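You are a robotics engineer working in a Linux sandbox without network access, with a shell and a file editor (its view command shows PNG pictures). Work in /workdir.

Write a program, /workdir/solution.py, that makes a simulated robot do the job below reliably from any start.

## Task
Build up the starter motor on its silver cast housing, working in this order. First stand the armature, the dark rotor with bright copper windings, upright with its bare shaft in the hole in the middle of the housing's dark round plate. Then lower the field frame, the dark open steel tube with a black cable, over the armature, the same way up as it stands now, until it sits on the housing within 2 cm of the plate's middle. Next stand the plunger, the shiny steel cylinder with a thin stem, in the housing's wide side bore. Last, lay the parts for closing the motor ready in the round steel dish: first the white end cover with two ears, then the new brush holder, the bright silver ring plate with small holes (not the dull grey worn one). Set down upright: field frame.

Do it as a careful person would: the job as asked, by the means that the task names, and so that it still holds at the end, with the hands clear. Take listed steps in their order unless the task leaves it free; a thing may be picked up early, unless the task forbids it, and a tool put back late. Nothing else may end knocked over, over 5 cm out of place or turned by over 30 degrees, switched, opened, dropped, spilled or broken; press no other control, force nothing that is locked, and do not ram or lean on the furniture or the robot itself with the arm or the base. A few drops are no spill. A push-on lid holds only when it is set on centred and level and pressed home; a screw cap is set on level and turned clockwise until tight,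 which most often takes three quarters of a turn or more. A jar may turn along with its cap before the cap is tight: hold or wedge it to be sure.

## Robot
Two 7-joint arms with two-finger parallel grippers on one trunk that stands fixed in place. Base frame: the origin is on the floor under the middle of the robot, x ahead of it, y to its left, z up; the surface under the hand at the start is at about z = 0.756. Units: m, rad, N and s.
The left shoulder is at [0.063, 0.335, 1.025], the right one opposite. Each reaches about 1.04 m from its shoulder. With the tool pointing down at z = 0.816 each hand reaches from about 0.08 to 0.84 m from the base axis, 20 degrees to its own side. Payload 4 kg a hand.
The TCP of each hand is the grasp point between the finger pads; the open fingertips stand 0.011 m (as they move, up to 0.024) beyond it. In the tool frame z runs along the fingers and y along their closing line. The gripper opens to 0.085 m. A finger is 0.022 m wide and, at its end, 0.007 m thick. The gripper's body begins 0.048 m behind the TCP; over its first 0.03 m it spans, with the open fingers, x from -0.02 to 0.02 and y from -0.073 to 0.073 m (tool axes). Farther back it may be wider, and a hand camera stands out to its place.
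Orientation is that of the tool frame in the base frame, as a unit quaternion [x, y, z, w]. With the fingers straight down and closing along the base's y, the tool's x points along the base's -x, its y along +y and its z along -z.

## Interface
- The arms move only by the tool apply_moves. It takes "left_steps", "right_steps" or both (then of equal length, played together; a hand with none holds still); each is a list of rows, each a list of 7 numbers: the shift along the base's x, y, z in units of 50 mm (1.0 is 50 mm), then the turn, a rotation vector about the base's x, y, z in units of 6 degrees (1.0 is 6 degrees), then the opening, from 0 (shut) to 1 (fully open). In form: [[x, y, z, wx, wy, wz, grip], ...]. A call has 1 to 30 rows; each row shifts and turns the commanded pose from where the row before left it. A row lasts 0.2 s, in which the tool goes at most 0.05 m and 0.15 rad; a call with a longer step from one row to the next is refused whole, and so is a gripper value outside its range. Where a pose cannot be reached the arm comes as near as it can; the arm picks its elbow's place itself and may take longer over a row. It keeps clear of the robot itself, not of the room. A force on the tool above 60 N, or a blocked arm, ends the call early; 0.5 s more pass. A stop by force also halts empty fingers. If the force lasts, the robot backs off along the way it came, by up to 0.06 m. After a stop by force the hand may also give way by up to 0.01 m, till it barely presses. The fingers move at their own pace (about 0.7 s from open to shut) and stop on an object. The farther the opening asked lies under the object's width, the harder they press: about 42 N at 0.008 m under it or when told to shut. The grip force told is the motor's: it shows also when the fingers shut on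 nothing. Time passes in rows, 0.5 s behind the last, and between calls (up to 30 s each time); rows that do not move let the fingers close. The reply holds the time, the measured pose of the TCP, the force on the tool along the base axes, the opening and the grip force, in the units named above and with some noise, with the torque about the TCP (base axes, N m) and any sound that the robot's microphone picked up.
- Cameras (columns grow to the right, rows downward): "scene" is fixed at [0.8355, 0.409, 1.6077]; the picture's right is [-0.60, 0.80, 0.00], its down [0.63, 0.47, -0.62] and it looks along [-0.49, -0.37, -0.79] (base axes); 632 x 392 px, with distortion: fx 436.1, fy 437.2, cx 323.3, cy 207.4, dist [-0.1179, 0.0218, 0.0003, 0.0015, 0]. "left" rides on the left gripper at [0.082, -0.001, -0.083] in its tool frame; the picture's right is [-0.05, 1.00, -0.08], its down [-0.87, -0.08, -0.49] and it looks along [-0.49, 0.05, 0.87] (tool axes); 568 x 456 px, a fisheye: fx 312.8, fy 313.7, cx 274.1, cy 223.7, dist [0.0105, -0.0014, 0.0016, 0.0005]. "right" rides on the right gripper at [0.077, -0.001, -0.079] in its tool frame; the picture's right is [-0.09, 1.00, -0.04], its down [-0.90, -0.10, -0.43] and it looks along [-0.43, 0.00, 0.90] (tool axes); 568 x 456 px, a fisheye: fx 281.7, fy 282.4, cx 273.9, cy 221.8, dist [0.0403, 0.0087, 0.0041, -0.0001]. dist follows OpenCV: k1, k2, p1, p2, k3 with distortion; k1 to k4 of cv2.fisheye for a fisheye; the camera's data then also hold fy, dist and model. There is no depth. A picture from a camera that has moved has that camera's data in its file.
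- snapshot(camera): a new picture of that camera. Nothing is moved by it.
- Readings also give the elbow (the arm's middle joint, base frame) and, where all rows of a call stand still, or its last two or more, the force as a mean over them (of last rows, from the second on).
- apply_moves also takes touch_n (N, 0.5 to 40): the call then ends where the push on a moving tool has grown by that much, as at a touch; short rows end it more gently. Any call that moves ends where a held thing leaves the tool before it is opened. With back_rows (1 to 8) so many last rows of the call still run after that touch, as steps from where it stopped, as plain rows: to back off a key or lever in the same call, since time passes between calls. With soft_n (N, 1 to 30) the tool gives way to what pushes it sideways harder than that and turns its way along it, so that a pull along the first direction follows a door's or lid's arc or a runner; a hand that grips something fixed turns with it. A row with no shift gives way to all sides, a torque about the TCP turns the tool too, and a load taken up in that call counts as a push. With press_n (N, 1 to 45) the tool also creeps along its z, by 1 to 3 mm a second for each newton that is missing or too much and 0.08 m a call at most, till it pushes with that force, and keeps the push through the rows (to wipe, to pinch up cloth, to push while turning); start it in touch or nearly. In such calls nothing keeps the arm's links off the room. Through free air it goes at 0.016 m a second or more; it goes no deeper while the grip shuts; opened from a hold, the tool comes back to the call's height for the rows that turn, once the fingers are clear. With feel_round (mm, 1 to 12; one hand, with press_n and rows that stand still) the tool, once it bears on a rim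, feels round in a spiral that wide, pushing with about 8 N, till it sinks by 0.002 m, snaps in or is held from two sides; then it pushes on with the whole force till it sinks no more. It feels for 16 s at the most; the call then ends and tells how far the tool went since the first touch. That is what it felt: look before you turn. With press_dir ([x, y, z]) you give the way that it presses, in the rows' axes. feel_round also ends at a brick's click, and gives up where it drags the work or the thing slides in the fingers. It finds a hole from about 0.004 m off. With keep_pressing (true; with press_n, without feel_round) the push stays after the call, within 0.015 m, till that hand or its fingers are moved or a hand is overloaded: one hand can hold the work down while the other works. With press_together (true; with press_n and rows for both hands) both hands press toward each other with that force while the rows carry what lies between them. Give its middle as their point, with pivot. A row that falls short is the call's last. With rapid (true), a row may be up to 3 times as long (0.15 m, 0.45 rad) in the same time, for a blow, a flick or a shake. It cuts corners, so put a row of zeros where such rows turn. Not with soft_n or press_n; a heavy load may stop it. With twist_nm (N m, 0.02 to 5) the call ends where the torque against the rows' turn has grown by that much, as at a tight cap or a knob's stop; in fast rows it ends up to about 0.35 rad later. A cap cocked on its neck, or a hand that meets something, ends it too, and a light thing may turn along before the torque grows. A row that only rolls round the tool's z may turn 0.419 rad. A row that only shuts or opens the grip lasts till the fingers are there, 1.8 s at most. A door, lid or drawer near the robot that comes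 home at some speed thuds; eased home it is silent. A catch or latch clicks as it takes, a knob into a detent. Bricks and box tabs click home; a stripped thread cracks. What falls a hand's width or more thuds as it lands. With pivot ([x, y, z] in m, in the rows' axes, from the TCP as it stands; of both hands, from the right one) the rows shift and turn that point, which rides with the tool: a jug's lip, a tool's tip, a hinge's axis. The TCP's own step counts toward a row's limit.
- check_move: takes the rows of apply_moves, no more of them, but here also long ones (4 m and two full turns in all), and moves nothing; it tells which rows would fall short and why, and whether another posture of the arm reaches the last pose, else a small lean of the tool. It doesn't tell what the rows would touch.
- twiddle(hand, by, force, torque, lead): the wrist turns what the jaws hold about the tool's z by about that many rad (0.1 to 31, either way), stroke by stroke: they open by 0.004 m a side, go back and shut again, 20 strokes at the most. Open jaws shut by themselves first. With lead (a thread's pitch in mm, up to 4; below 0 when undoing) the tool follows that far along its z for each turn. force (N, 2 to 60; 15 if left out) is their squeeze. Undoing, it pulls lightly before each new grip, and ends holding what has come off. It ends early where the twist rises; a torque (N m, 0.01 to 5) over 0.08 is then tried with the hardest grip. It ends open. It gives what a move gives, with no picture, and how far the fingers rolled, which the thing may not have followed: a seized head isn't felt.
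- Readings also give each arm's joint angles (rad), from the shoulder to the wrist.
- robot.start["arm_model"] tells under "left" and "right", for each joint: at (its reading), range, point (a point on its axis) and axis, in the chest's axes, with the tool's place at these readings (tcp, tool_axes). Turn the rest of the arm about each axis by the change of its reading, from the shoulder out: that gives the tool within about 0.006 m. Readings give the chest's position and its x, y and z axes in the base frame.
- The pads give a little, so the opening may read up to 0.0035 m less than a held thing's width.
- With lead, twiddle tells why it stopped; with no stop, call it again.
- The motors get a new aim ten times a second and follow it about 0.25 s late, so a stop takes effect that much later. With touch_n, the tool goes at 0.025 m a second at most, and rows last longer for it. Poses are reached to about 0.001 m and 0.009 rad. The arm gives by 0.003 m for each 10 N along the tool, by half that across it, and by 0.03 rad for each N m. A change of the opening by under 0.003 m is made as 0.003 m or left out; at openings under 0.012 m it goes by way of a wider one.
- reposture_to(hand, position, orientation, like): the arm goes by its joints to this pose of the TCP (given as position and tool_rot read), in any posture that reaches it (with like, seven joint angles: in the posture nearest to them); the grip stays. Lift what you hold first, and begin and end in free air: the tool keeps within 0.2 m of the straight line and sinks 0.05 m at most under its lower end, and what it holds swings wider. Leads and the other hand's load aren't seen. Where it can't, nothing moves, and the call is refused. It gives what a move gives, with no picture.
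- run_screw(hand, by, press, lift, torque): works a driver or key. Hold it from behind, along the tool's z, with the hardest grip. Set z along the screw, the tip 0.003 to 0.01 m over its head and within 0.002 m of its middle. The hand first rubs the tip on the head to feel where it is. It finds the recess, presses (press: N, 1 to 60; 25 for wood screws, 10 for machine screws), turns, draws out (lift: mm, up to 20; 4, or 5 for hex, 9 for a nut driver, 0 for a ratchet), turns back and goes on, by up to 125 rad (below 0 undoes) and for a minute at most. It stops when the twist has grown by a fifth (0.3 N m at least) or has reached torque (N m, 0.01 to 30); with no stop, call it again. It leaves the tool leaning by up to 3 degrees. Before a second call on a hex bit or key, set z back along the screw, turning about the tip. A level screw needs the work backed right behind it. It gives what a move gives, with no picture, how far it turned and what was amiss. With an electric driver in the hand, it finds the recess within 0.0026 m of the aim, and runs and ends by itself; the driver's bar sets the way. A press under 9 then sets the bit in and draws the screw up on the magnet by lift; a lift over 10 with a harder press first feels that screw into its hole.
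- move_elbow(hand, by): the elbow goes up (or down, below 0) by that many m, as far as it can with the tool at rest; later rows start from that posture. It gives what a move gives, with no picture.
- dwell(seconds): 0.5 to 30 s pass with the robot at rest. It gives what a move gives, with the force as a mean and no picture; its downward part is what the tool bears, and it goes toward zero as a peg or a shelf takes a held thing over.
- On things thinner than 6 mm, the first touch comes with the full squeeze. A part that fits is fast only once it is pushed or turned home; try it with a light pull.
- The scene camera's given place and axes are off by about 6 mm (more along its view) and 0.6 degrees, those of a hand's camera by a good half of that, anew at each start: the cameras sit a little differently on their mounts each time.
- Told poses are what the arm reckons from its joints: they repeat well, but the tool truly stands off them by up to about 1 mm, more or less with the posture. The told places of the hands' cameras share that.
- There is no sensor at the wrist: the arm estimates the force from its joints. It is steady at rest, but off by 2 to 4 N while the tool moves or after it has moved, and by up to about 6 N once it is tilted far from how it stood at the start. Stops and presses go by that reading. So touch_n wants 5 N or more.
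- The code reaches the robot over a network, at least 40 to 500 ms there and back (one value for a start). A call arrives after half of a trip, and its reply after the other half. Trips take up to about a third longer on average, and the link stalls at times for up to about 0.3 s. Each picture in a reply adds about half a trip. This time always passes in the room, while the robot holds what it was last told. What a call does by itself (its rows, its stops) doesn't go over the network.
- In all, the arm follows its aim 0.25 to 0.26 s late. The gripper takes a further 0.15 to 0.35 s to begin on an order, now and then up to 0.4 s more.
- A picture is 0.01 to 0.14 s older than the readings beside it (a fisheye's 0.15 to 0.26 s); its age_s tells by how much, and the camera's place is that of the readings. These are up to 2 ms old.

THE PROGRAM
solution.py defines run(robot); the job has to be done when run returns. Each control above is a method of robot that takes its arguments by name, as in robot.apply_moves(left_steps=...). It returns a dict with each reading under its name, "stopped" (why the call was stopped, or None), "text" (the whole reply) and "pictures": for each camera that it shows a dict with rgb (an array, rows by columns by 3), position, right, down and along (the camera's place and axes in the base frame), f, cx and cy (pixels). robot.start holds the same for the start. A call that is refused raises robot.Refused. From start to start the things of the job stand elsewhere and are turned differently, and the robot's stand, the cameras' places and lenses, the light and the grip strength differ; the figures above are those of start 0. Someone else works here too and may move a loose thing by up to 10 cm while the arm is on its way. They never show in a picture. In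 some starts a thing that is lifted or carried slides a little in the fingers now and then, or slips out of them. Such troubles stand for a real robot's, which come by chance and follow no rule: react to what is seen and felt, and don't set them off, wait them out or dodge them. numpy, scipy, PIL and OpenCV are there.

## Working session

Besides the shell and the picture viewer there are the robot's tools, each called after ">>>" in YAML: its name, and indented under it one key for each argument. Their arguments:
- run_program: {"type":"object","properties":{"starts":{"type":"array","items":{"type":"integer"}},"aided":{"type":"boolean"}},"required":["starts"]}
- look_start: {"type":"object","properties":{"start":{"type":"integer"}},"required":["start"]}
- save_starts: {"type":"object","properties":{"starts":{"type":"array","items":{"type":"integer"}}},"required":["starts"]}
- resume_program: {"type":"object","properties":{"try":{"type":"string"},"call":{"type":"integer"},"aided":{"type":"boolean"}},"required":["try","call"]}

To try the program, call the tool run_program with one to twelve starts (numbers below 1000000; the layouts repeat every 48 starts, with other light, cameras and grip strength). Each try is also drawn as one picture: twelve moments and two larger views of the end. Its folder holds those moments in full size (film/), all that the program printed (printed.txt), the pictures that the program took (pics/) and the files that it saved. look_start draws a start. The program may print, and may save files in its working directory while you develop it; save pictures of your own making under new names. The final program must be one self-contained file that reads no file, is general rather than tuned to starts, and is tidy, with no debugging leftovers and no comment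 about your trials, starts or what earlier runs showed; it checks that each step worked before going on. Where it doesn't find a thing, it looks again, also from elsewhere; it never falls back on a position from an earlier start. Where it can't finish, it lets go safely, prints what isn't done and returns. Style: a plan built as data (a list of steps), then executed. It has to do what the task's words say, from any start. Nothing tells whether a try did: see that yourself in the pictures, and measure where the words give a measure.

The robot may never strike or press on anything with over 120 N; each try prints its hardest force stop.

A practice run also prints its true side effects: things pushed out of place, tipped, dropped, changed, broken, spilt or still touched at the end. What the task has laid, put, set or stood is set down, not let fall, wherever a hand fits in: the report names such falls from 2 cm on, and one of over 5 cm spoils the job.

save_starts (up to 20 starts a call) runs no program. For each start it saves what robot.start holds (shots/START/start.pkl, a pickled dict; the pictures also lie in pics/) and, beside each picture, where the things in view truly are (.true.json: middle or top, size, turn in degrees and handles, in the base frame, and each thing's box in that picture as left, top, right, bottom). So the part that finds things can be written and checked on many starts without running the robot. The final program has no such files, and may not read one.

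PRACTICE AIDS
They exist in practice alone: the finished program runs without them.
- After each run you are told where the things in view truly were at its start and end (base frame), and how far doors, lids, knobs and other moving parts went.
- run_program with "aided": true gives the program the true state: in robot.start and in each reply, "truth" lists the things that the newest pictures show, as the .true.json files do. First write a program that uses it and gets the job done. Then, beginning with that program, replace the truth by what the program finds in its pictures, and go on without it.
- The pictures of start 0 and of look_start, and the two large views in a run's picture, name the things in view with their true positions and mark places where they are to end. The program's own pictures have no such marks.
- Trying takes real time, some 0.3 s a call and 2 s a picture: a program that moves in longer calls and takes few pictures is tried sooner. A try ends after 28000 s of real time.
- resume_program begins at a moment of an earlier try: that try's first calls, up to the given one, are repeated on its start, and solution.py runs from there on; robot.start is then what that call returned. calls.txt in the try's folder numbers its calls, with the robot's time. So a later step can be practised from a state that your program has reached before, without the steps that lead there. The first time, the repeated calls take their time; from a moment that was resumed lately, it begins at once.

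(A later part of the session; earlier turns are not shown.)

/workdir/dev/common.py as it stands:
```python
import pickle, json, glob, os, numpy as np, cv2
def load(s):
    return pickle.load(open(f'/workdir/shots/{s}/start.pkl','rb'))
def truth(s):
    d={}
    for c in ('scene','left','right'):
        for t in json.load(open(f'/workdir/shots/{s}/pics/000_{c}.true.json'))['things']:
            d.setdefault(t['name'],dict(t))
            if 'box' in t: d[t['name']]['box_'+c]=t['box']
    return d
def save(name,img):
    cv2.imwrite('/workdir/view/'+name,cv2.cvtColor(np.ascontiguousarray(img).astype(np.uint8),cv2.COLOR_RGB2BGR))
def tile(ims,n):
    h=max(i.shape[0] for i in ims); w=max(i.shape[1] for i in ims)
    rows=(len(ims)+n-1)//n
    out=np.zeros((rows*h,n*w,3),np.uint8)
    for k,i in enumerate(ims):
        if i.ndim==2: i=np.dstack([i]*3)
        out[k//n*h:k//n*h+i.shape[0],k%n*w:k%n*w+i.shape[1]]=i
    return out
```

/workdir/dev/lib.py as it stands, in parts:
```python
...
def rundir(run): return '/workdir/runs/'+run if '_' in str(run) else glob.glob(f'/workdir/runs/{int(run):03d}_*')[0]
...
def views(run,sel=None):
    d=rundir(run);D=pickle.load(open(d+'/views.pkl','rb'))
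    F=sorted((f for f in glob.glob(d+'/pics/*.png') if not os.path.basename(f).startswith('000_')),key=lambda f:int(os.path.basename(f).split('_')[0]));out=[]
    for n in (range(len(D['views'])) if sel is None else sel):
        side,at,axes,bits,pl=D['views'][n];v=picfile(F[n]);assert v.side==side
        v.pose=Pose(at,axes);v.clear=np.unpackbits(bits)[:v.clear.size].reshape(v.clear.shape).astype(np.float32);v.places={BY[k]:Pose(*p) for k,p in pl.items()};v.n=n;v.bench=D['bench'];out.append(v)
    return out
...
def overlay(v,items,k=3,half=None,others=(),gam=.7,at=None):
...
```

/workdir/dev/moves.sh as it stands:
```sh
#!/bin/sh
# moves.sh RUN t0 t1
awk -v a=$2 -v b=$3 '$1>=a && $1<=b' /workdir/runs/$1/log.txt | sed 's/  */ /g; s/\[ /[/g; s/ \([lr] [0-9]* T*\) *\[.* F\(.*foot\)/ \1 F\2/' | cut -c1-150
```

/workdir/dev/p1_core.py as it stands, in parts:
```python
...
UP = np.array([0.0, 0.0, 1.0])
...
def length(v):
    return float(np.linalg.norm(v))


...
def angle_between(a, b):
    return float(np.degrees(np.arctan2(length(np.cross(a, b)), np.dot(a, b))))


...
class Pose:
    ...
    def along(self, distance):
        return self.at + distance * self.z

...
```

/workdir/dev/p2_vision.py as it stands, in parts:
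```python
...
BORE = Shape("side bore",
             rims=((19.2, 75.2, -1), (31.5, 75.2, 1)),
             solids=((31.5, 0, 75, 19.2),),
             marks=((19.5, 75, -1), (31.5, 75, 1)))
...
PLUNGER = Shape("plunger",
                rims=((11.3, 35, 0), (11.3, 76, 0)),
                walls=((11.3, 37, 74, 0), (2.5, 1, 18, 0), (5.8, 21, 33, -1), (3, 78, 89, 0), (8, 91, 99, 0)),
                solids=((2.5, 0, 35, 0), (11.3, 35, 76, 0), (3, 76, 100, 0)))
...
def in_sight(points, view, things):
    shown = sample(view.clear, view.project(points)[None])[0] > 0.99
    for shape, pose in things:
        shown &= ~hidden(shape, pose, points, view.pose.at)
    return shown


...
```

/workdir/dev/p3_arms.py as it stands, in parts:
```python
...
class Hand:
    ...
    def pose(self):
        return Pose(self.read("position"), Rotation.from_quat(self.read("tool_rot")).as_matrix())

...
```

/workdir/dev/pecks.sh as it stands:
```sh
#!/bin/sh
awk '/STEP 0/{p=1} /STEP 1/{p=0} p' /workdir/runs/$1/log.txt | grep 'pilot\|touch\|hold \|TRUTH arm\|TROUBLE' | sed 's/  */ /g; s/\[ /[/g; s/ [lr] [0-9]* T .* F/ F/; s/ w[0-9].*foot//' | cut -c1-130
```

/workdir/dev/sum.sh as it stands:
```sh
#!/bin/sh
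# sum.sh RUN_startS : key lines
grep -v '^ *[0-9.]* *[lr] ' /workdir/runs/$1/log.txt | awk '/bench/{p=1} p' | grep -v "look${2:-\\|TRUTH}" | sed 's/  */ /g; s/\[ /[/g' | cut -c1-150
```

```bash
cd /workdir/dev && ./pecks.sh 020_start25 | grep -v "TRUTH\|hold"; ./pecks.sh 020_start0 | grep -v "TRUTH\|hold"; for s in 25 0; do ./sum.sh 020_start$s '\|confirm\|hold \|TRUTH [^sb]\|TRUTH st' | awk '/STEP 1/{p=1} p' | cut -c1-110; done; grep unwind ../runs/020_start0/log.txt | sed 's/  */ /g' | head -6
```

```text
 105.9 pilot [0. 0. 0.] [0.0] seat [596.7 -175.3 759.9]
 119.0 F [-0.7 1.5 -7.6] [595.2 -173.1 841.5] z[5.4 -9.3 56.3] x0 touch
 128.6 F [-0.2 2.4 -7.1] [597.8 -178.4 800.1] z[-0.2 0.6 57.3] x-0 touch
 109.2 pilot [-0. 0. 0.] [0.64] seat [552.7 -91.4 756.4]
 118.2 F [2. -2.4 -5.1] [553.8 -88.9 838.1] z[-1. -11.1 56.2] x14 touch
 128.0 F [2.2 -0.8 -6.7] [553. -94.4 796.7] z[-0.2 0.4 57.3] x15 touch
 134.4 STEP 1 field frame call 69
 147.1 GRIP field frame right 116 -33 [616.2 34.7 879.2] z[31.2 -1.1 -48.1] x-2 0.4s
 206.2 settle field frame [595.2 -172.2 841.6] z[0.6 -1.7 57.3] x-180 [0.7, 0.48, 0.48, 0.46, 0.42, 0.39] 0.3s
 206.2 ERROR field frame 0.34
 206.2 STEP 2 plunger call 103
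 221.5 GRIP plunger left 69 -55 [428.4 -261. 788. ] z[32.8 -1.1 -46.9] x178 0.1s
 228.6 TRUTH solenoid plunger [0.458, -0.262, 0.771] -92.0 90 [0.76, 0.782]
 257.3 TRUTH solenoid plunger [0.56, -0.066, 0.907] -14.0 1 [0.856, 0.957]
 277.8 settle plunger [564. -65.9 777.4] z[-11.7 0.1 56.1] x-16 [0.8, 0.56, 0.5, 0.48, 0.45, 0.45] 0.3s
 277.8 TRUTH solenoid plunger [0.554, -0.065, 0.828] -10.0 13 [0.776, 0.879]
 277.8 ERROR plunger 1.97
 289.3 GRIP plunger left 69 -45 [531.9 -61.6 857.2] z[46.6 -10.7 -31.6] x-19 0.1s
 295.6 TRUTH solenoid plunger [0.554, -0.065, 0.828] -10.0 13 [0.776, 0.879]
 315.6 TRUTH solenoid plunger [0.56, -0.065, 0.909] -26.0 1 [0.858, 0.959]
 333.8 settle plunger [566.3 -60.6 778.6] z[-4.9 -2.9 57. ] x-30 [0.83, 0.58, 0.58, 0.57, 0.57, 0.52] 0.3s
 333.8 TRUTH solenoid plunger [0.561, -0.064, 0.829] -26.0 0 [0.779, 0.879]
 333.8 ERROR plunger 1.16
 347.6 GRIP plunger left 69 -45 [545.5 -57. 862. ] z[38.5 -18.3 -38.3] x-35 0.2s
 353.4 TRUTH solenoid plunger [0.561, -0.064, 0.829] -26.0 0 [0.779, 0.879]
 372.4 TRUTH solenoid plunger [0.559, -0.066, 0.909] -26.0 5 [0.857, 0.96]
 424.9 settle plunger [554.3 -59.2 778.8] z[9.4 -4.8 56.3] x-30 [0.67, 0.64, 0.61, 0.54, 0.53, 0.52] 0.3s
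 424.9 TRUTH solenoid plunger [0.565, -0.064, 0.827] -35.0 22 [0.776, 0.879]
 424.9 ERROR plunger 1.77
 424.9 STEP 3 end cover call 229
 435.5 GRIP end cover left 31 0 [704.4 243. 807.4] z[0. -0. -57.3] x9 0.3s
 470.6 settle end cover [554.4 236.5 772.2] z[0.5 -0.6 57.3] x45 [0.81, 0.81, 0.8, 0.79, 0.79, 0.78] 1.1s
 470.6 ERROR end cover 0.2
 470.6 STEP 4 brush holder call 254
 478.6 GRIP brush holder left 17 0 [501.3 30.9 778.4] z[0. -0. -57.3] x-15 1.2s
 485.3 TRUTH brush holder [0.501, 0.031, 0.769] 91.0 0 [0.76, 0.779]
 501.2 TRUTH brush holder [0.578, 0.195, 0.861] 43.0 32 [0.828, 0.894]
 514.1 settle brush holder [575.8 199.6 795. ] z[16.3 -26.3 48.2] x-43 [0.93, 0.93, 0.93, 0.92, 0.92, 0.92] 0.
 514.1 TRUTH brush holder [0.579, 0.196, 0.803] 43.0 34 [0.769, 0.836]
 514.1 ERROR brush holder 0.07
 514.1 NOREACH left [390. 535.3 1134.8] z[0. 0. -57.3] x0 [32.6 79.7 18.9 33.6]
 514.1 TROUBLE the left arm has no free way []
 514.1 END
 133.8 STEP 1 field frame call 66
 143.9 GRIP field frame left 105 -48 [555. 148.8 864. ] z[-27.4 -32.6 -38.3] x-130 0.4s
 236.2 settle field frame [550.6 -88.3 838.6] z[0.4 -1.9 57.3] x-75 [0.7, 0.48, 0.48, 0.43, 0.43, 0.42] 0.3s
 236.2 ERROR field frame 0.46
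 236.2 STEP 2 plunger call 122
 246.7 GRIP plunger left 69 -55 [401.5 -204.1 784.5] z[32.5 4.6 -46.9] x-172 0.1s
 253.4 TRUTH solenoid plunger [0.431, -0.201, 0.767] -83.0 90 [0.756, 0.778]
 281.0 TRUTH solenoid plunger [0.499, 0.01, 0.905] 15.0 1 [0.855, 0.955]
 295.3 settle plunger [506. 12.7 774. ] z[-14.1 -2.5 55.5] x15 [0.64, 0.6, 0.57, 0.54, 0.51, 0.5] 0.3s
 295.3 TRUTH solenoid plunger [0.492, 0.008, 0.823] 16.0 13 [0.772, 0.875]
 295.3 ERROR plunger 2.42
 308.6 GRIP plunger left 69 -45 [470.5 5. 852.1] z[47.8 12.2 -29.1] x17 0.2s
 314.6 TRUTH solenoid plunger [0.492, 0.008, 0.823] 16.0 13 [0.772, 0.875]
 334.1 TRUTH solenoid plunger [0.497, 0.01, 0.905] 20.0 4 [0.854, 0.956]
 336.5 TRUTH solenoid plunger [0.499, 0.011, 0.891] 20.0 3 [0.84, 0.942]
 350.7 settle plunger [502.9 15.1 778.4] z[-11.2 -9.2 55.4] x14 [0.58, 0.56, 0.51, 0.5, 0.48, 0.47] 0.3s
 350.7 TRUTH solenoid plunger [0.492, 0.009, 0.823] 10.0 13 [0.771, 0.875]
 350.7 ERROR plunger 2.45
 361.4 GRIP plunger left 69 -45 [471.6 -2.3 856.7] z[46.1 16.3 -29.8] x6 0.2s
 367.0 TRUTH solenoid plunger [0.492, 0.009, 0.823] 10.0 13 [0.771, 0.875]
 386.6 TRUTH solenoid plunger [0.499, 0.008, 0.901] 11.0 5 [0.85, 0.952]
 406.4 settle plunger [493.8 4.6 775.2] z[9.6 9.6 55.7] x14 [0.73, 0.61, 0.53, 0.53, 0.51, 0.5] 0.3s
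 406.4 TRUTH solenoid plunger [0.503, 0.013, 0.823] 5.0 14 [0.771, 0.876]
 406.4 ERROR plunger 2.28
 406.4 STEP 3 end cover call 218
 417.0 GRIP end cover left 31 0 [562.7 299.9 803.9] z[0. -0. -57.3] x9 0.3s
 452.3 settle end cover [397.1 358.3 769.8] z[0.2 0.1 57.3] x45 [0.83, 0.81, 0.81, 0.81, 0.81, 0.81] 1.0s
 452.3 ERROR end cover 0.09
 452.3 STEP 4 brush holder call 244
 457.0 GRIP brush holder left 17 0 [388.3 121.5 774.9] z[-0. 0. -57.3] x-30 1.2s
 463.0 TRUTH brush holder [0.388, 0.121, 0.765] -43.0 0 [0.756, 0.775]
 478.9 TRUTH brush holder [0.42, 0.316, 0.857] -76.0 32 [0.825, 0.889]
 491.6 settle brush holder [418. 323.1 792.3] z[15.1 -29.1 47. ] x-24 [0.93, 0.91, 0.91, 0.91, 0.91, 0.91] 0.7
 491.6 TRUTH brush holder [0.42, 0.318, 0.799] -77.0 35 [0.765, 0.833]
 491.6 ERROR brush holder 0.2
 496.6 END
 7.1 look unwind right [-19 10 15 79 -2 90 34] [-19 10 15 79 -2 91 34]
 35.5 look unwind left [ 8 13 54 79 -10 92 44] [-29 10 2 78 0 91 32]
 81.8 look unwind right [-1 11 39 79 -7 91 39] [-18 10 17 79 -3 91 35]
 139.2 look unwind right [-19 10 15 79 -2 90 34] [-19 10 15 79 -2 90 34]
 143.9 look unwind left [-31 10 0 78 0 91 32] [-31 10 0 78 0 91 32]
 241.7 look unwind right [-25 10 8 78 -1 91 33] [-25 10 8 78 -1 91 33]
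```

```bash
cd /workdir/dev && ./moves.sh 020_start0 280 295.4 | grep -v "confirm\|look\|TRUTH dr"; ./moves.sh 020_start25 257 277.9 | grep -v "confirm\|look\|TRUTH dr"; ./moves.sh 016_start21 460 475.9 | grep -v "confirm\|look\|TRUTH dr"; ./moves.sh 020_start21 213 240 | grep -v "confirm\|look"; grep elbow ../runs/020_start21/calls.txt
```

```text
 281.0 r 17 [495.4 -177.7 1046.4] z[0. 19.6 -53.8] x-90 F [1.7 -1.1 3. ] w85.3 e1/67 
 281.0 hold [-57. 0.4 60.7] z[46.9 -0.1 -33. ] x-0 -> [-55.5 0.4 58.8] z[47.2 -0.1 -32.5] x-0 [0.82, 0.81, 0.8, 0.8, 0.63, 0.61]
 281.0 TRUTH solenoid plunger [0.499, 0.01, 0.905] 15.0 1 [0.855, 0.955]
 283.3 l 5  F [-2.7 -0.7 -1.7] w22.4 e6/60 foot [497.3 9.9 842.1] z[0.5 0.1 57.3] x15 
 287.1 l 16 T F [-2.4 -0.6 -0.6] w22.4 e7/56 foot [497. 9.6 780.1] z[0.5 0.2 57.3] x15 
 289.3 l 12 T F [-2.4 -0.9 0.6] w22.4 e8/55 foot [497.6 10. 776.4] z[-0. 0. 57.3] x15 touch
 291.1 l 4 [481.2 5.9 855.6] z[45.2 12.4 -32.9] x16 F [-2.6 -1.2 -0.6] w26.9 e8/55 
 292.9 l 4 [481.2 5.9 855.6] z[45.2 12.4 -32.9] x16 F [-2.5 -1.4 -0.5] w50.7 e8/55 
 295.3 l 9 [481.1 5.6 919.8] z[45.2 12.4 -32.9] x16 F [-4.4 -0.8 -2.1] w50.7 e6/60 
 295.3 settle plunger [506. 12.7 774. ] z[-14.1 -2.5 55.5] x15 [0.64, 0.6, 0.57, 0.54, 0.51, 0.5] 0.3s
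 295.3 TRUTH solenoid plunger [0.492, 0.008, 0.823] 16.0 13 [0.772, 0.875]
 295.3 ERROR plunger 2.42
 257.3 r 16 [466.7 -203.5 1062. ] z[23.5 40.8 -32.6] x60 F [-0.8 -0.8 -2.3] w85.3 e0/69 
 257.3 hold [-55.8 0.1 61.4] z[46.7 0.1 -33.2] x0 -> [-56.9 -0. 60.7] z[47.4 0.1 -32.2] x0 [0.68, 0.68, 0.66, 0.57, 0.57, 0.55]
 257.3 TRUTH solenoid plunger [0.56, -0.066, 0.907] -14.0 1 [0.856, 0.957]
 259.6 l 5  F [-1. 0.3 1.4] w22.5 e2/61 foot [560.4 -65.4 846. ] z[0.1 -0.2 57.3] x-15 
 260.8 l 3  F [-1. 0.3 1.5] w22.5 e2/61 foot [560.5 -65.4 846.1] z[0.1 -0.2 57.3] x-15 
 262.0 l 3  F [-0.1 0.4 1.2] w22.5 e2/61 foot [559.3 -66. 845.7] z[0.1 -0.2 57.3] x-15 
 263.1 l 3  F [0. 0.5 1.2] w22.5 e2/61 foot [559.4 -66. 845.8] z[0.1 -0.2 57.3] x-15 
 264.3 l 3  F [-0.6 0.9 0.2] w22.5 e2/61 foot [560.7 -65.6 846.3] z[0.1 -0.2 57.3] x-15 
 265.5 l 3  F [-0.6 0.9 0.1] w22.5 e2/61 foot [560.7 -65.6 845.8] z[0.1 -0.2 57.3] x-15 
 269.4 l 16 T F [-1.2 0.4 1.7] w22.5 e1/57 foot [560.4 -66.2 783.1] z[-0.1 0.2 57.3] x-15 
 271.8 l 11 T F [-1.2 -0.3 3.5] w22.5 e0/57 foot [560.5 -66.9 779.4] z[-0.5 0.4 57.3] x-15 touch
 273.4 l 4 [542.2 -61.6 860.4] z[45.9 -12.4 -32. ] x-15 F [-0.2 -0.8 3.1] w26.9 e0/57 
 275.4 l 4 [542.2 -61.7 860.5] z[45.9 -12.4 -32. ] x-15 F [-0.2 -0.9 2.8] w50.8 e0/57 
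 277.8 l 9 [543. -60.9 925.1] z[45.9 -12.4 -32. ] x-15 F [0.1 0.1 0.3] w50.8 e1/61 
 277.8 settle plunger [564. -65.9 777.4] z[-11.7 0.1 56.1] x-16 [0.8, 0.56, 0.5, 0.48, 0.45, 0.45] 0.3s
 277.8 TRUTH solenoid plunger [0.554, -0.065, 0.828] -10.0 13 [0.776, 0.879]
 277.8 ERROR plunger 1.97
 460.9 r 17 [457.9 -101.3 1039.9] z[46.7 -0.1 -33.1] x0 F [0.9 0. -4.1] w85.2 e26/60 
 460.9 hold [56.3 -0.6 60.4] z[-47. -0.2 -32.8] x-180 -> [56.5 -0.1 60.6] z[-46.6 -0.2 -33.4] x-180 [0.67, 0.62, 0.62, 0.6, 0.59, 0.55]
 460.9 TRUTH solenoid plunger [0.57, -0.109, 0.908] -90.0 1 [0.858, 0.959]
 463.3 l 5  F [0.7 0.7 -1.4] w22.4 e28/40 foot [570. -109.7 846.6] z[0.1 -0.3 57.3] x-90 
 467.1 l 16 T F [0. 0.6 -0.9] w22.4 e28/36 foot [569.8 -109.9 784.1] z[0.3 -0.3 57.3] x-90 
 469.6 l 12 T F [-0.4 1.2 0.5] w22.4 e28/36 foot [569.8 -109.6 779.9] z[0.1 -0.3 57.3] x-90 touch
 471.4 l 4 [570.3 -93.7 861.4] z[-0.1 -46.4 -33.6] x90 F [-0.3 1. -0.2] w26.9 e28/36 
 473.4 l 4 [570.3 -93.7 861.3] z[-0.1 -46.4 -33.6] x90 F [-0.3 1.2 -0.2] w50.8 e28/36 
 475.8 l 9 [570.1 -93.9 926. ] z[-0.1 -46.4 -33.6] x91 F [1.9 0.2 -1.8] w50.8 e28/40 
 475.8 settle plunger [569.8 -107.5 780.1] z[0.4 -2.3 57.3] x-90 [0.76, 0.73, 0.62, 0.62, 0.6, 0.59] 0.3s
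 475.8 TRUTH solenoid plunger [0.569, -0.11, 0.83] -90.0 0 [0.78, 0.88]
 475.8 ERROR plunger 0.39
 475.8 STEP 3 end cover call 343
 213.3 l 22 [393.8 534. 1135.1] z[-0.1 -0. -57.3] x0 F [-1.9 -0.3 -1.5] w85.2 e0/68 
 213.3 GRIP field frame right 105 -48 [644.9 91.2 868.7] z[41.9 -7.4 -38.3] x-10 0.2s
 219.2 r 22 [645.2 91.4 934.1] z[41.9 -7.4 -38.4] x-10 F [1.6 -0.1 -2.1] w85.2 e1/55 
 222.3 TRUTH field frame [0.64, 0.092, 0.829] 174.0 0 [0.761, 0.896]
 224.2 r 5 [644.3 92.5 918.4] z[41.9 -7.4 -38.4] x-10 F [0.4 0.7 -1.1] w85.2 e22/43 
 227.4 r 13 T [644.4 90.9 867.9] z[41.9 -7.4 -38.4] x-10 F [0.5 0.3 -1.2] w85.2 e23/40 
 228.7 r 3 [644.1 90.9 869.4] z[42. -7.5 -38.2] x-9 F [1.8 1.1 -0.9] w85.2 e23/40 
 230.1 r 4 [644.1 90.9 869.4] z[41.9 -7.5 -38.3] x-9 F [2.2 0.4 -1.6] w85.2 e23/40 
 231.9 r 4 [643.9 91.6 869.8] z[41.9 -7.4 -38.3] x-9 F [1.2 1.7 -1.1] w78.0 e23/40 
 234.6 r 10  F [1.7 0.8 -17.7] w78.0 e23/40 foot [639.8 86.1 762.3] z[1.8 0.9 57.3] x150 
 234.6 TROUBLE the right arm fell short of its aim []
 236.7 r 34  F [1.8 0. -13.5] w78.0 e23/40 foot [618.7 78.3 766.3] z[7.6 3.4 56.7] x150 stopped in row 6 (right hand): the arm was blocked; the comman
 236.7 TROUBLE stopped in row 6 (right hand): the arm was blocked; the commanded pose is now the measured one []
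 239.3 r 34  F [2.4 0.3 -15. ] w77.5 e21/40 foot [596.6 66.9 801.2] z[15.1 6.8 54.9] x149 stopped in row 9 (right hand): the arm was blocked; the comm
 239.3 TROUBLE stopped in row 9 (right hand): the arm was blocked; the commanded pose is now the measured one []
116 222.3 s move_elbow
```

```bash
cd /workdir/dev && cat > t15.py <<'E'
from lib import *
ims=[]
for run in ('020_start0','020_start25','016_start21'):
    V=views(run);b=V[14].places[BORE]
    c=[(angle_between(v.pose.at-b.along(.04),UP)+60*length(v.pose.at-b.at),v) for v in V if in_sight(b.along(.076)[None],v,list(v.places.items()))[0] and length(v.places.get(PLUNGER,b if v.n>14 else Pose(UP)).at[:2]-b.at[:2])>.05]
    for _,v in sorted(c,key=lambda c:c[0])[:2]: ims.append(overlay(v,[(BORE,b)],k=5,half=30,at=b.along(.06),gam=.6))
run='020_start25'
L=[l.split() for l in open(rundir(run)+'/log.txt') if ' look ' in l and 'unw' not in l]
for v in views(run,[int(l[2]) for l in L if abs(float(l[0])-333.8)<.2 or abs(float(l[0])-257.3)<.2 or abs(float(l[0])-424.9)<.2]):
    p=v.places.get(PLUNGER,Pose(np.array([.561,-.064,.779])));ims.append(overlay(v,[(PLUNGER,p)],k=3,half=50,others=[(BORE,v.places[BORE])]))
save('a.png',tile(ims,4))
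for s in range(48):
    T=truth(s)
    if 'shift lever' in T: print(T['shift lever'],T.get('plunger bore'),T['solenoid plunger']);break
E
python3 t15.py
```

```text
{'name': 'shift lever', 'centre': [0.486, -0.031, 0.799], 'moves': 'turns', 'axis': [0.98, 0.21, 0.0], 'pivot': [0.488, -0.039, 0.799], 'now': -0.0, 'shut_open': [0.0, 25.0], 'box_left': [165, 219, 180, 232]} None {'name': 'solenoid plunger', 'centre': [0.374, -0.213, 0.776], 'size': [0.023, 0.023, 0.1], 'yaw': -95.0, 'tilt': 90, 'foot_top_z': [0.764, 0.787], 'box': [230, 241, 253, 275], 'box_scene': [230, 241, 253, 275], 'box_left': [54, 131, 81, 196], 'box_right': [251, 56, 274, 133]}
```

View /workdir/view/a.png

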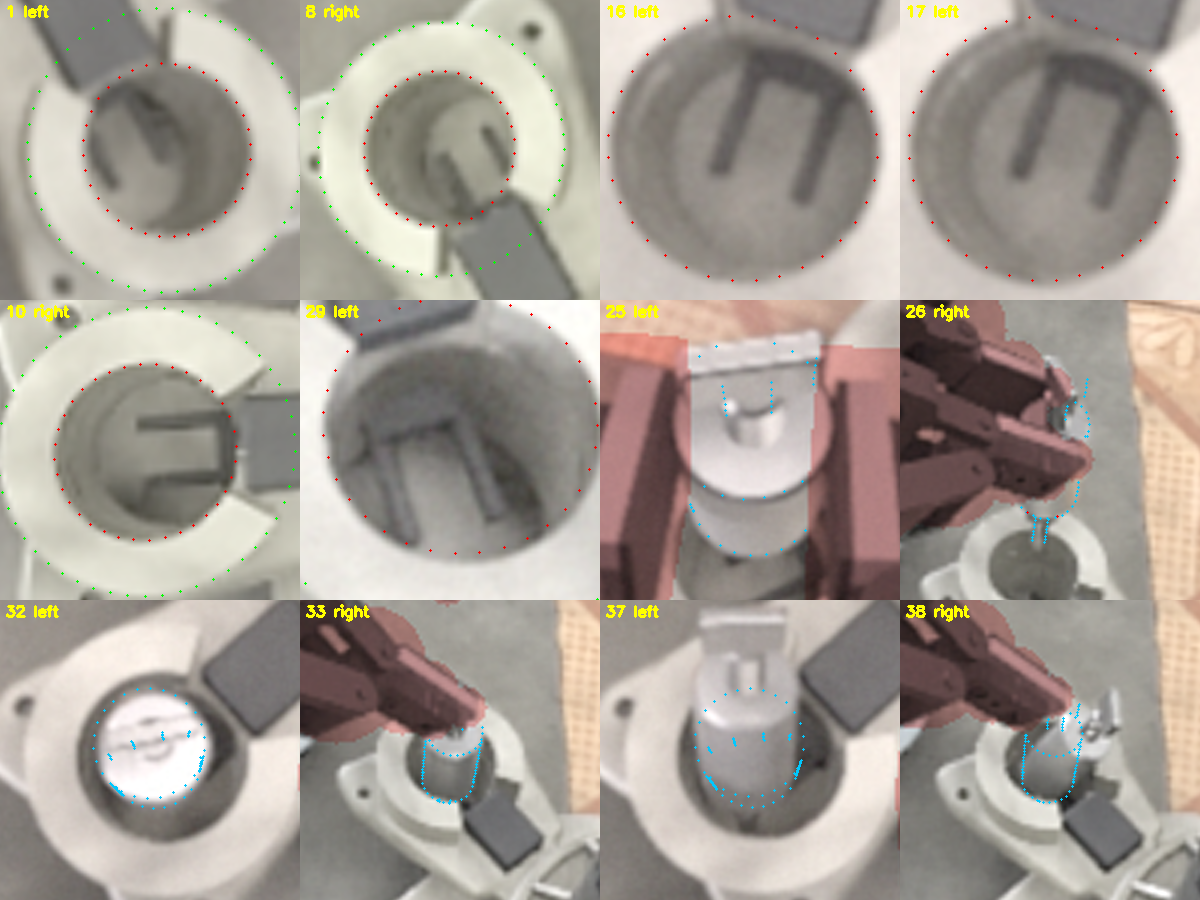

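```bash
cd /workdir/dev && wc -l p*.py && cat p1_core.py
```

```text
  247 p1_core.py
  280 p2_vision.py
  313 p3_arms.py
  427 p4_job.py
   71 p9_debug.py
 1338 total
"""Builds up the starter motor on its housing and lays the closing parts in the dish."""
from contextlib import suppress
from dataclasses import dataclass, field
from itertools import combinations, product

import cv2
import numpy as np
from scipy import ndimage
from scipy.linalg import block_diag
from scipy.signal import correlate
from scipy.sparse import coo_matrix
from scipy.sparse.csgraph import connected_components
from scipy.spatial.distance import cdist
from scipy.spatial.transform import Rotation

MM = 0.001
UP = np.array([0.0, 0.0, 1.0])


class Trouble(Exception):
    """A step did not go as it should."""


# ---------------------------------------------------------------- geometry

def unit(v):
    v = np.asarray(v, float)
    return v / np.maximum(np.linalg.norm(v, axis=-1, keepdims=True), 1e-12)


def length(v):
    return float(np.linalg.norm(v))


def wrap(degrees):
    return (degrees + 180.0) % 360.0 - 180.0


def bearing(v):
    return float(np.degrees(np.arctan2(v[1], v[0])))


def heading(degrees):
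    angle = np.radians(degrees)
    return np.stack([np.cos(angle), np.sin(angle), np.zeros_like(angle)], -1)


def angle_between(a, b):
    return float(np.degrees(np.arctan2(length(np.cross(a, b)), np.dot(a, b))))


def turn(axis, degrees):
    return Rotation.from_rotvec(unit(axis) * degrees, degrees=True).as_matrix()


def swing(a, b):
    """The smallest rotation that takes direction a to direction b."""
    axis = np.cross(a, b)
    if length(axis) < 1e-9:
        axis = np.cross(a, [0.6, 0.8, 0.0])
    return turn(axis, angle_between(a, b))


def attitude(yaw, pitch=0.0):
    """Tool axes: fingers down, camera side towards yaw; a pitch above 0 lowers the camera."""
    return turn(UP, yaw) @ turn([0, 1, 0], pitch) @ np.diag([1.0, -1.0, -1.0])


@dataclass
class Pose:
    at: np.ndarray
    axes: np.ndarray = field(default_factory=lambda: np.eye(3))

    def __matmul__(self, other):
        return Pose(self.at + self.axes @ other.at, self.axes @ other.axes)

    def __call__(self, points):
        return np.asarray(points) @ self.axes.T + self.at

    @property
    def z(self):
        return self.axes[:, 2]

    def inverse(self):
        return Pose(-self.axes.T @ self.at, self.axes.T)

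    def shifted(self, by):
        return Pose(self.at + by, self.axes)

    def at_height(self, z):
        return Pose(np.array([self.at[0], self.at[1], z]), self.axes)

    def along(self, distance):
        return self.at + distance * self.z

    def turned(self, rotation, pivot):
        return Pose(pivot + rotation @ (self.at - pivot), rotation @ self.axes)

    def near(self, other, distance, degrees):
        twist = Rotation.from_matrix(self.axes.T @ other.axes).magnitude()
        return length(self.at - other.at) < distance and np.degrees(twist) < degrees

    def balls(self, balls):
        """Balls (x, y, z, radius), given in mm in this frame, in m in the outer one."""
        balls = np.reshape(balls, (-1, 4)) * MM
        return np.column_stack([self(balls[:, :3]), balls[:, 3]])


def small_motion(six):
    return Pose(np.array(six[:3], float), Rotation.from_rotvec(six[3:6]).as_matrix())


# ---------------------------------------------------------------- cameras

def sample(image, pixels):
    """An image's values at a grid of pixel positions."""
    return cv2.remap(image, pixels.astype(np.float32), None, cv2.INTER_LINEAR)


class View:
    """One picture, with the pose and the lens of its camera."""

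    def __init__(self, picture, side, correction=None):
        self.side = side
        self.rgb = np.ascontiguousarray(picture["rgb"], np.uint8)
        self.tone = np.log(cv2.GaussianBlur(self.rgb.astype(np.float32), (0, 0), 0.7) + 30)
        self.clear = np.zeros(self.rgb.shape[:2], np.float32)
        self.clear[4:-4, 4:-4] = 1
        axes = np.column_stack([picture["right"], picture["down"], picture["along"]])
        self.told = Pose(np.array(picture["position"], float), Rotation.from_matrix(axes).as_matrix())
        self.pose = self.told @ correction if correction else self.told
        self.focal = np.array([picture["f"], picture.get("fy", picture["f"])])
        self.middle = np.array([picture["cx"], picture["cy"]])
        self.dist = np.array(picture.get("dist", np.zeros(5)), float)
        self.fisheye = picture.get("model") == "fisheye"
        row, column = np.indices(self.clear.shape)
        self.clear[np.hypot(column - self.middle[0], row - self.middle[1]) > self.focal[0]] = 0

    def blank(self, corners):
        """Leave out what a convex body with these corners hides."""
        edges = np.linspace(corners[:, None], corners[None], 6).reshape(-1, 3)
        cv2.fillConvexPoly(self.clear, cv2.convexHull(self.project(edges).round().astype(np.int32)), 0)

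    def blank_balls(self, balls):
        """Leave out what these balls (x, y, z, radius) hide."""
        sizes = 1.2 * self.focal[0] * balls[:, 3] / np.linalg.norm(balls[:, :3] - self.pose.at, axis=1)
        for pixel, size in zip(self.project(balls[:, :3]), sizes):
            cv2.circle(self.clear, pixel.round().astype(int).tolist(), int(size) + 3, 0, -1)

    def project(self, points):
        x, y, z = np.moveaxis((points - self.pose.at) @ self.pose.axes, -1, 0)
        k = self.dist
        if self.fisheye:
            r = np.maximum(np.hypot(x, y), 1e-9)
            t = np.minimum(np.arctan2(r, z), 1.6)
            s = t * t
            gain = t * (1 + s * (k[0] + s * (k[1] + s * (k[2] + s * k[3])))) / r
            u, v = x * gain, y * gain
        else:
            z = np.maximum(z, 0.7 * np.hypot(x, y) + 1e-9)
            x, y = x / z, y / z
            s = x * x + y * y
            gain = 1 + s * (k[0] + s * (k[1] + s * k[4]))
            u = x * gain + 2 * k[2] * x * y + k[3] * (s + 2 * x * x)
            v = y * gain + 2 * k[3] * x * y + k[2] * (s + 2 * y * y)
        return np.stack([u, v], -1) * self.focal + self.middle

    def rays(self, pixels):
        """Directions through pixels of a hand's fisheye, in the camera's own axes."""
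        uv = (pixels - self.middle) / self.focal
        bent = np.linalg.norm(uv, axis=-1, keepdims=True)
        k, t = self.dist, bent
        for _ in range(12):
            s = t * t
            t = bent / (1 + s * (k[0] + s * (k[1] + s * (k[2] + s * k[3]))))
        return np.concatenate([unit(uv) * np.sin(t), np.cos(t)], -1)


def feature_tracks(views):
    """Spots seen in three views or more: for each sighting its view, its spot and its ray."""
    sift = cv2.SIFT_create(1500, contrastThreshold=0.012, enable_precise_upscale=True)
    found = [sift.detectAndCompute(cv2.cvtColor(v.rgb, cv2.COLOR_RGB2GRAY), None) for v in views]
    rays = [v.rays(np.array([k.pt for k in keys])) for v, (keys, _) in zip(views, found)]
    first = np.cumsum([0] + [len(r) for r in rays])
    links = []
    for a, b in combinations(range(len(views)), 2):
        matches = cv2.BFMatcher().knnMatch(found[a][1], found[b][1], k=2)
        pairs = [(m.queryIdx, m.trainIdx) for m, n in matches if m.distance < 0.75 * n.distance]
        i, j = np.array(pairs, int).reshape(-1, 2).T
        ray_a, ray_b = rays[a][i] @ views[a].told.axes.T, rays[b][j] @ views[b].told.axes.T
        base = views[b].told.at - views[a].told.at
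        meet = np.abs(np.sum(unit(np.cross(base, ray_a)) * ray_b, 1)) < 0.06
        meet &= (ray_a - ray_b) @ base > 0
        links.append(np.column_stack([first[a] + i[meet], first[b] + j[meet]]))
    links = np.vstack(links)
    graph = coo_matrix((np.ones(len(links)), tuple(links.T)), shape=(first[-1], first[-1]))
    spot = connected_components(graph, directed=False)[1]
    view = np.repeat(np.arange(len(views)), np.diff(first))
    once = np.unique(spot * len(views) + view, return_index=True)[1]
    once = once[np.bincount(spot[once])[spot[once]] >= 3]
    return view[once], np.unique(spot[once], return_inverse=True)[1], np.vstack(rays)[once]


def sums(index, values, count):
    total = np.zeros((count, *values.shape[1:]))
    np.add.at(total, index, values)
    return total


def adjust_bundle(views):
    """How far each camera truly stood off its told pose (six numbers a view), and the spots seen."""
    view, spot, ray = feature_tracks(views)
    if len(spot) < 200:
        raise Trouble("the hands' cameras show too little to be calibrated")
    count, spots, pixel = len(views), spot.max() + 1, 1 / views[0].focal[0]
    same_camera = np.array([[a.side == b.side for a in views] for b in views])
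    mount_error = np.diag(np.square([0.003, 0.003, 0.008, 0.006, 0.006, 0.006]))
    arm_error = np.diag(np.square([0.0004] * 3 + [0.001] * 3))
    prior = np.linalg.inv(np.kron(same_camera, mount_error) + np.kron(np.eye(count), arm_error))
    offsets, weight = np.zeros((count, 6)), np.ones(len(spot))
    for limit in np.array([10, 6, 3, 2, 1, 1, 0.6, 0.6, 0.6, 0.6]) * pixel:
        poses = [v.told @ small_motion(six) for v, six in zip(views, offsets)]
        eye, axes = np.array([p.at for p in poses])[view], np.array([p.axes for p in poses])[view]
        sight = np.einsum("nij,nj->ni", axes, ray)
        across = (np.eye(3) - sight[:, :, None] * sight[:, None, :]) * weight[:, None, None]
        points = np.linalg.solve(sums(spot, across, spots) + 1e-12 * np.eye(3),
                                 sums(spot, across @ eye[:, :, None], spots))[:, :, 0]
        local = np.einsum("nji,nj->ni", axes, points[spot] - eye)
        depth, seen = np.linalg.norm(local, axis=1), unit(local)
        miss = np.linalg.norm(seen - ray, axis=1)
        trust = 1 / (1 + (miss / limit) ** 2)
        weight = (trust / depth) ** 2
        gain = (trust / (0.4 * pixel))[:, None, None]
        by_shift = (np.eye(3) - seen[:, :, None] * seen[:, None, :]) / depth[:, None, None]
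        by_spot = gain * (axes @ by_shift)
        by_view = -gain * np.concatenate([by_shift, np.cross(np.eye(3), seen[:, None, :])], 1)
        residue = gain * (seen - ray)[:, :, None]
        coupling = np.zeros((spots, count, 6, 3))
        coupling[spot, view] = by_view @ by_spot.mT
        coupling = coupling.reshape(spots, -1, 3)
        reduced = coupling @ np.linalg.inv(sums(spot, by_spot @ by_spot.mT, spots) + 1e-3 * np.eye(3))
        stiffness = (block_diag(*sums(view, by_view @ by_view.mT, count)) + prior
                     - np.tensordot(reduced, coupling, ([0, 2], [0, 2])))
        pull = (sums(view, by_view @ residue, count).ravel() + prior @ offsets.ravel()
                - (reduced @ sums(spot, by_spot @ residue, spots)).sum(0).ravel())
        offsets -= np.linalg.solve(stiffness, pull).reshape(count, 6)
    return offsets, points[sums(spot, miss > pixel, spots) == 0]
```

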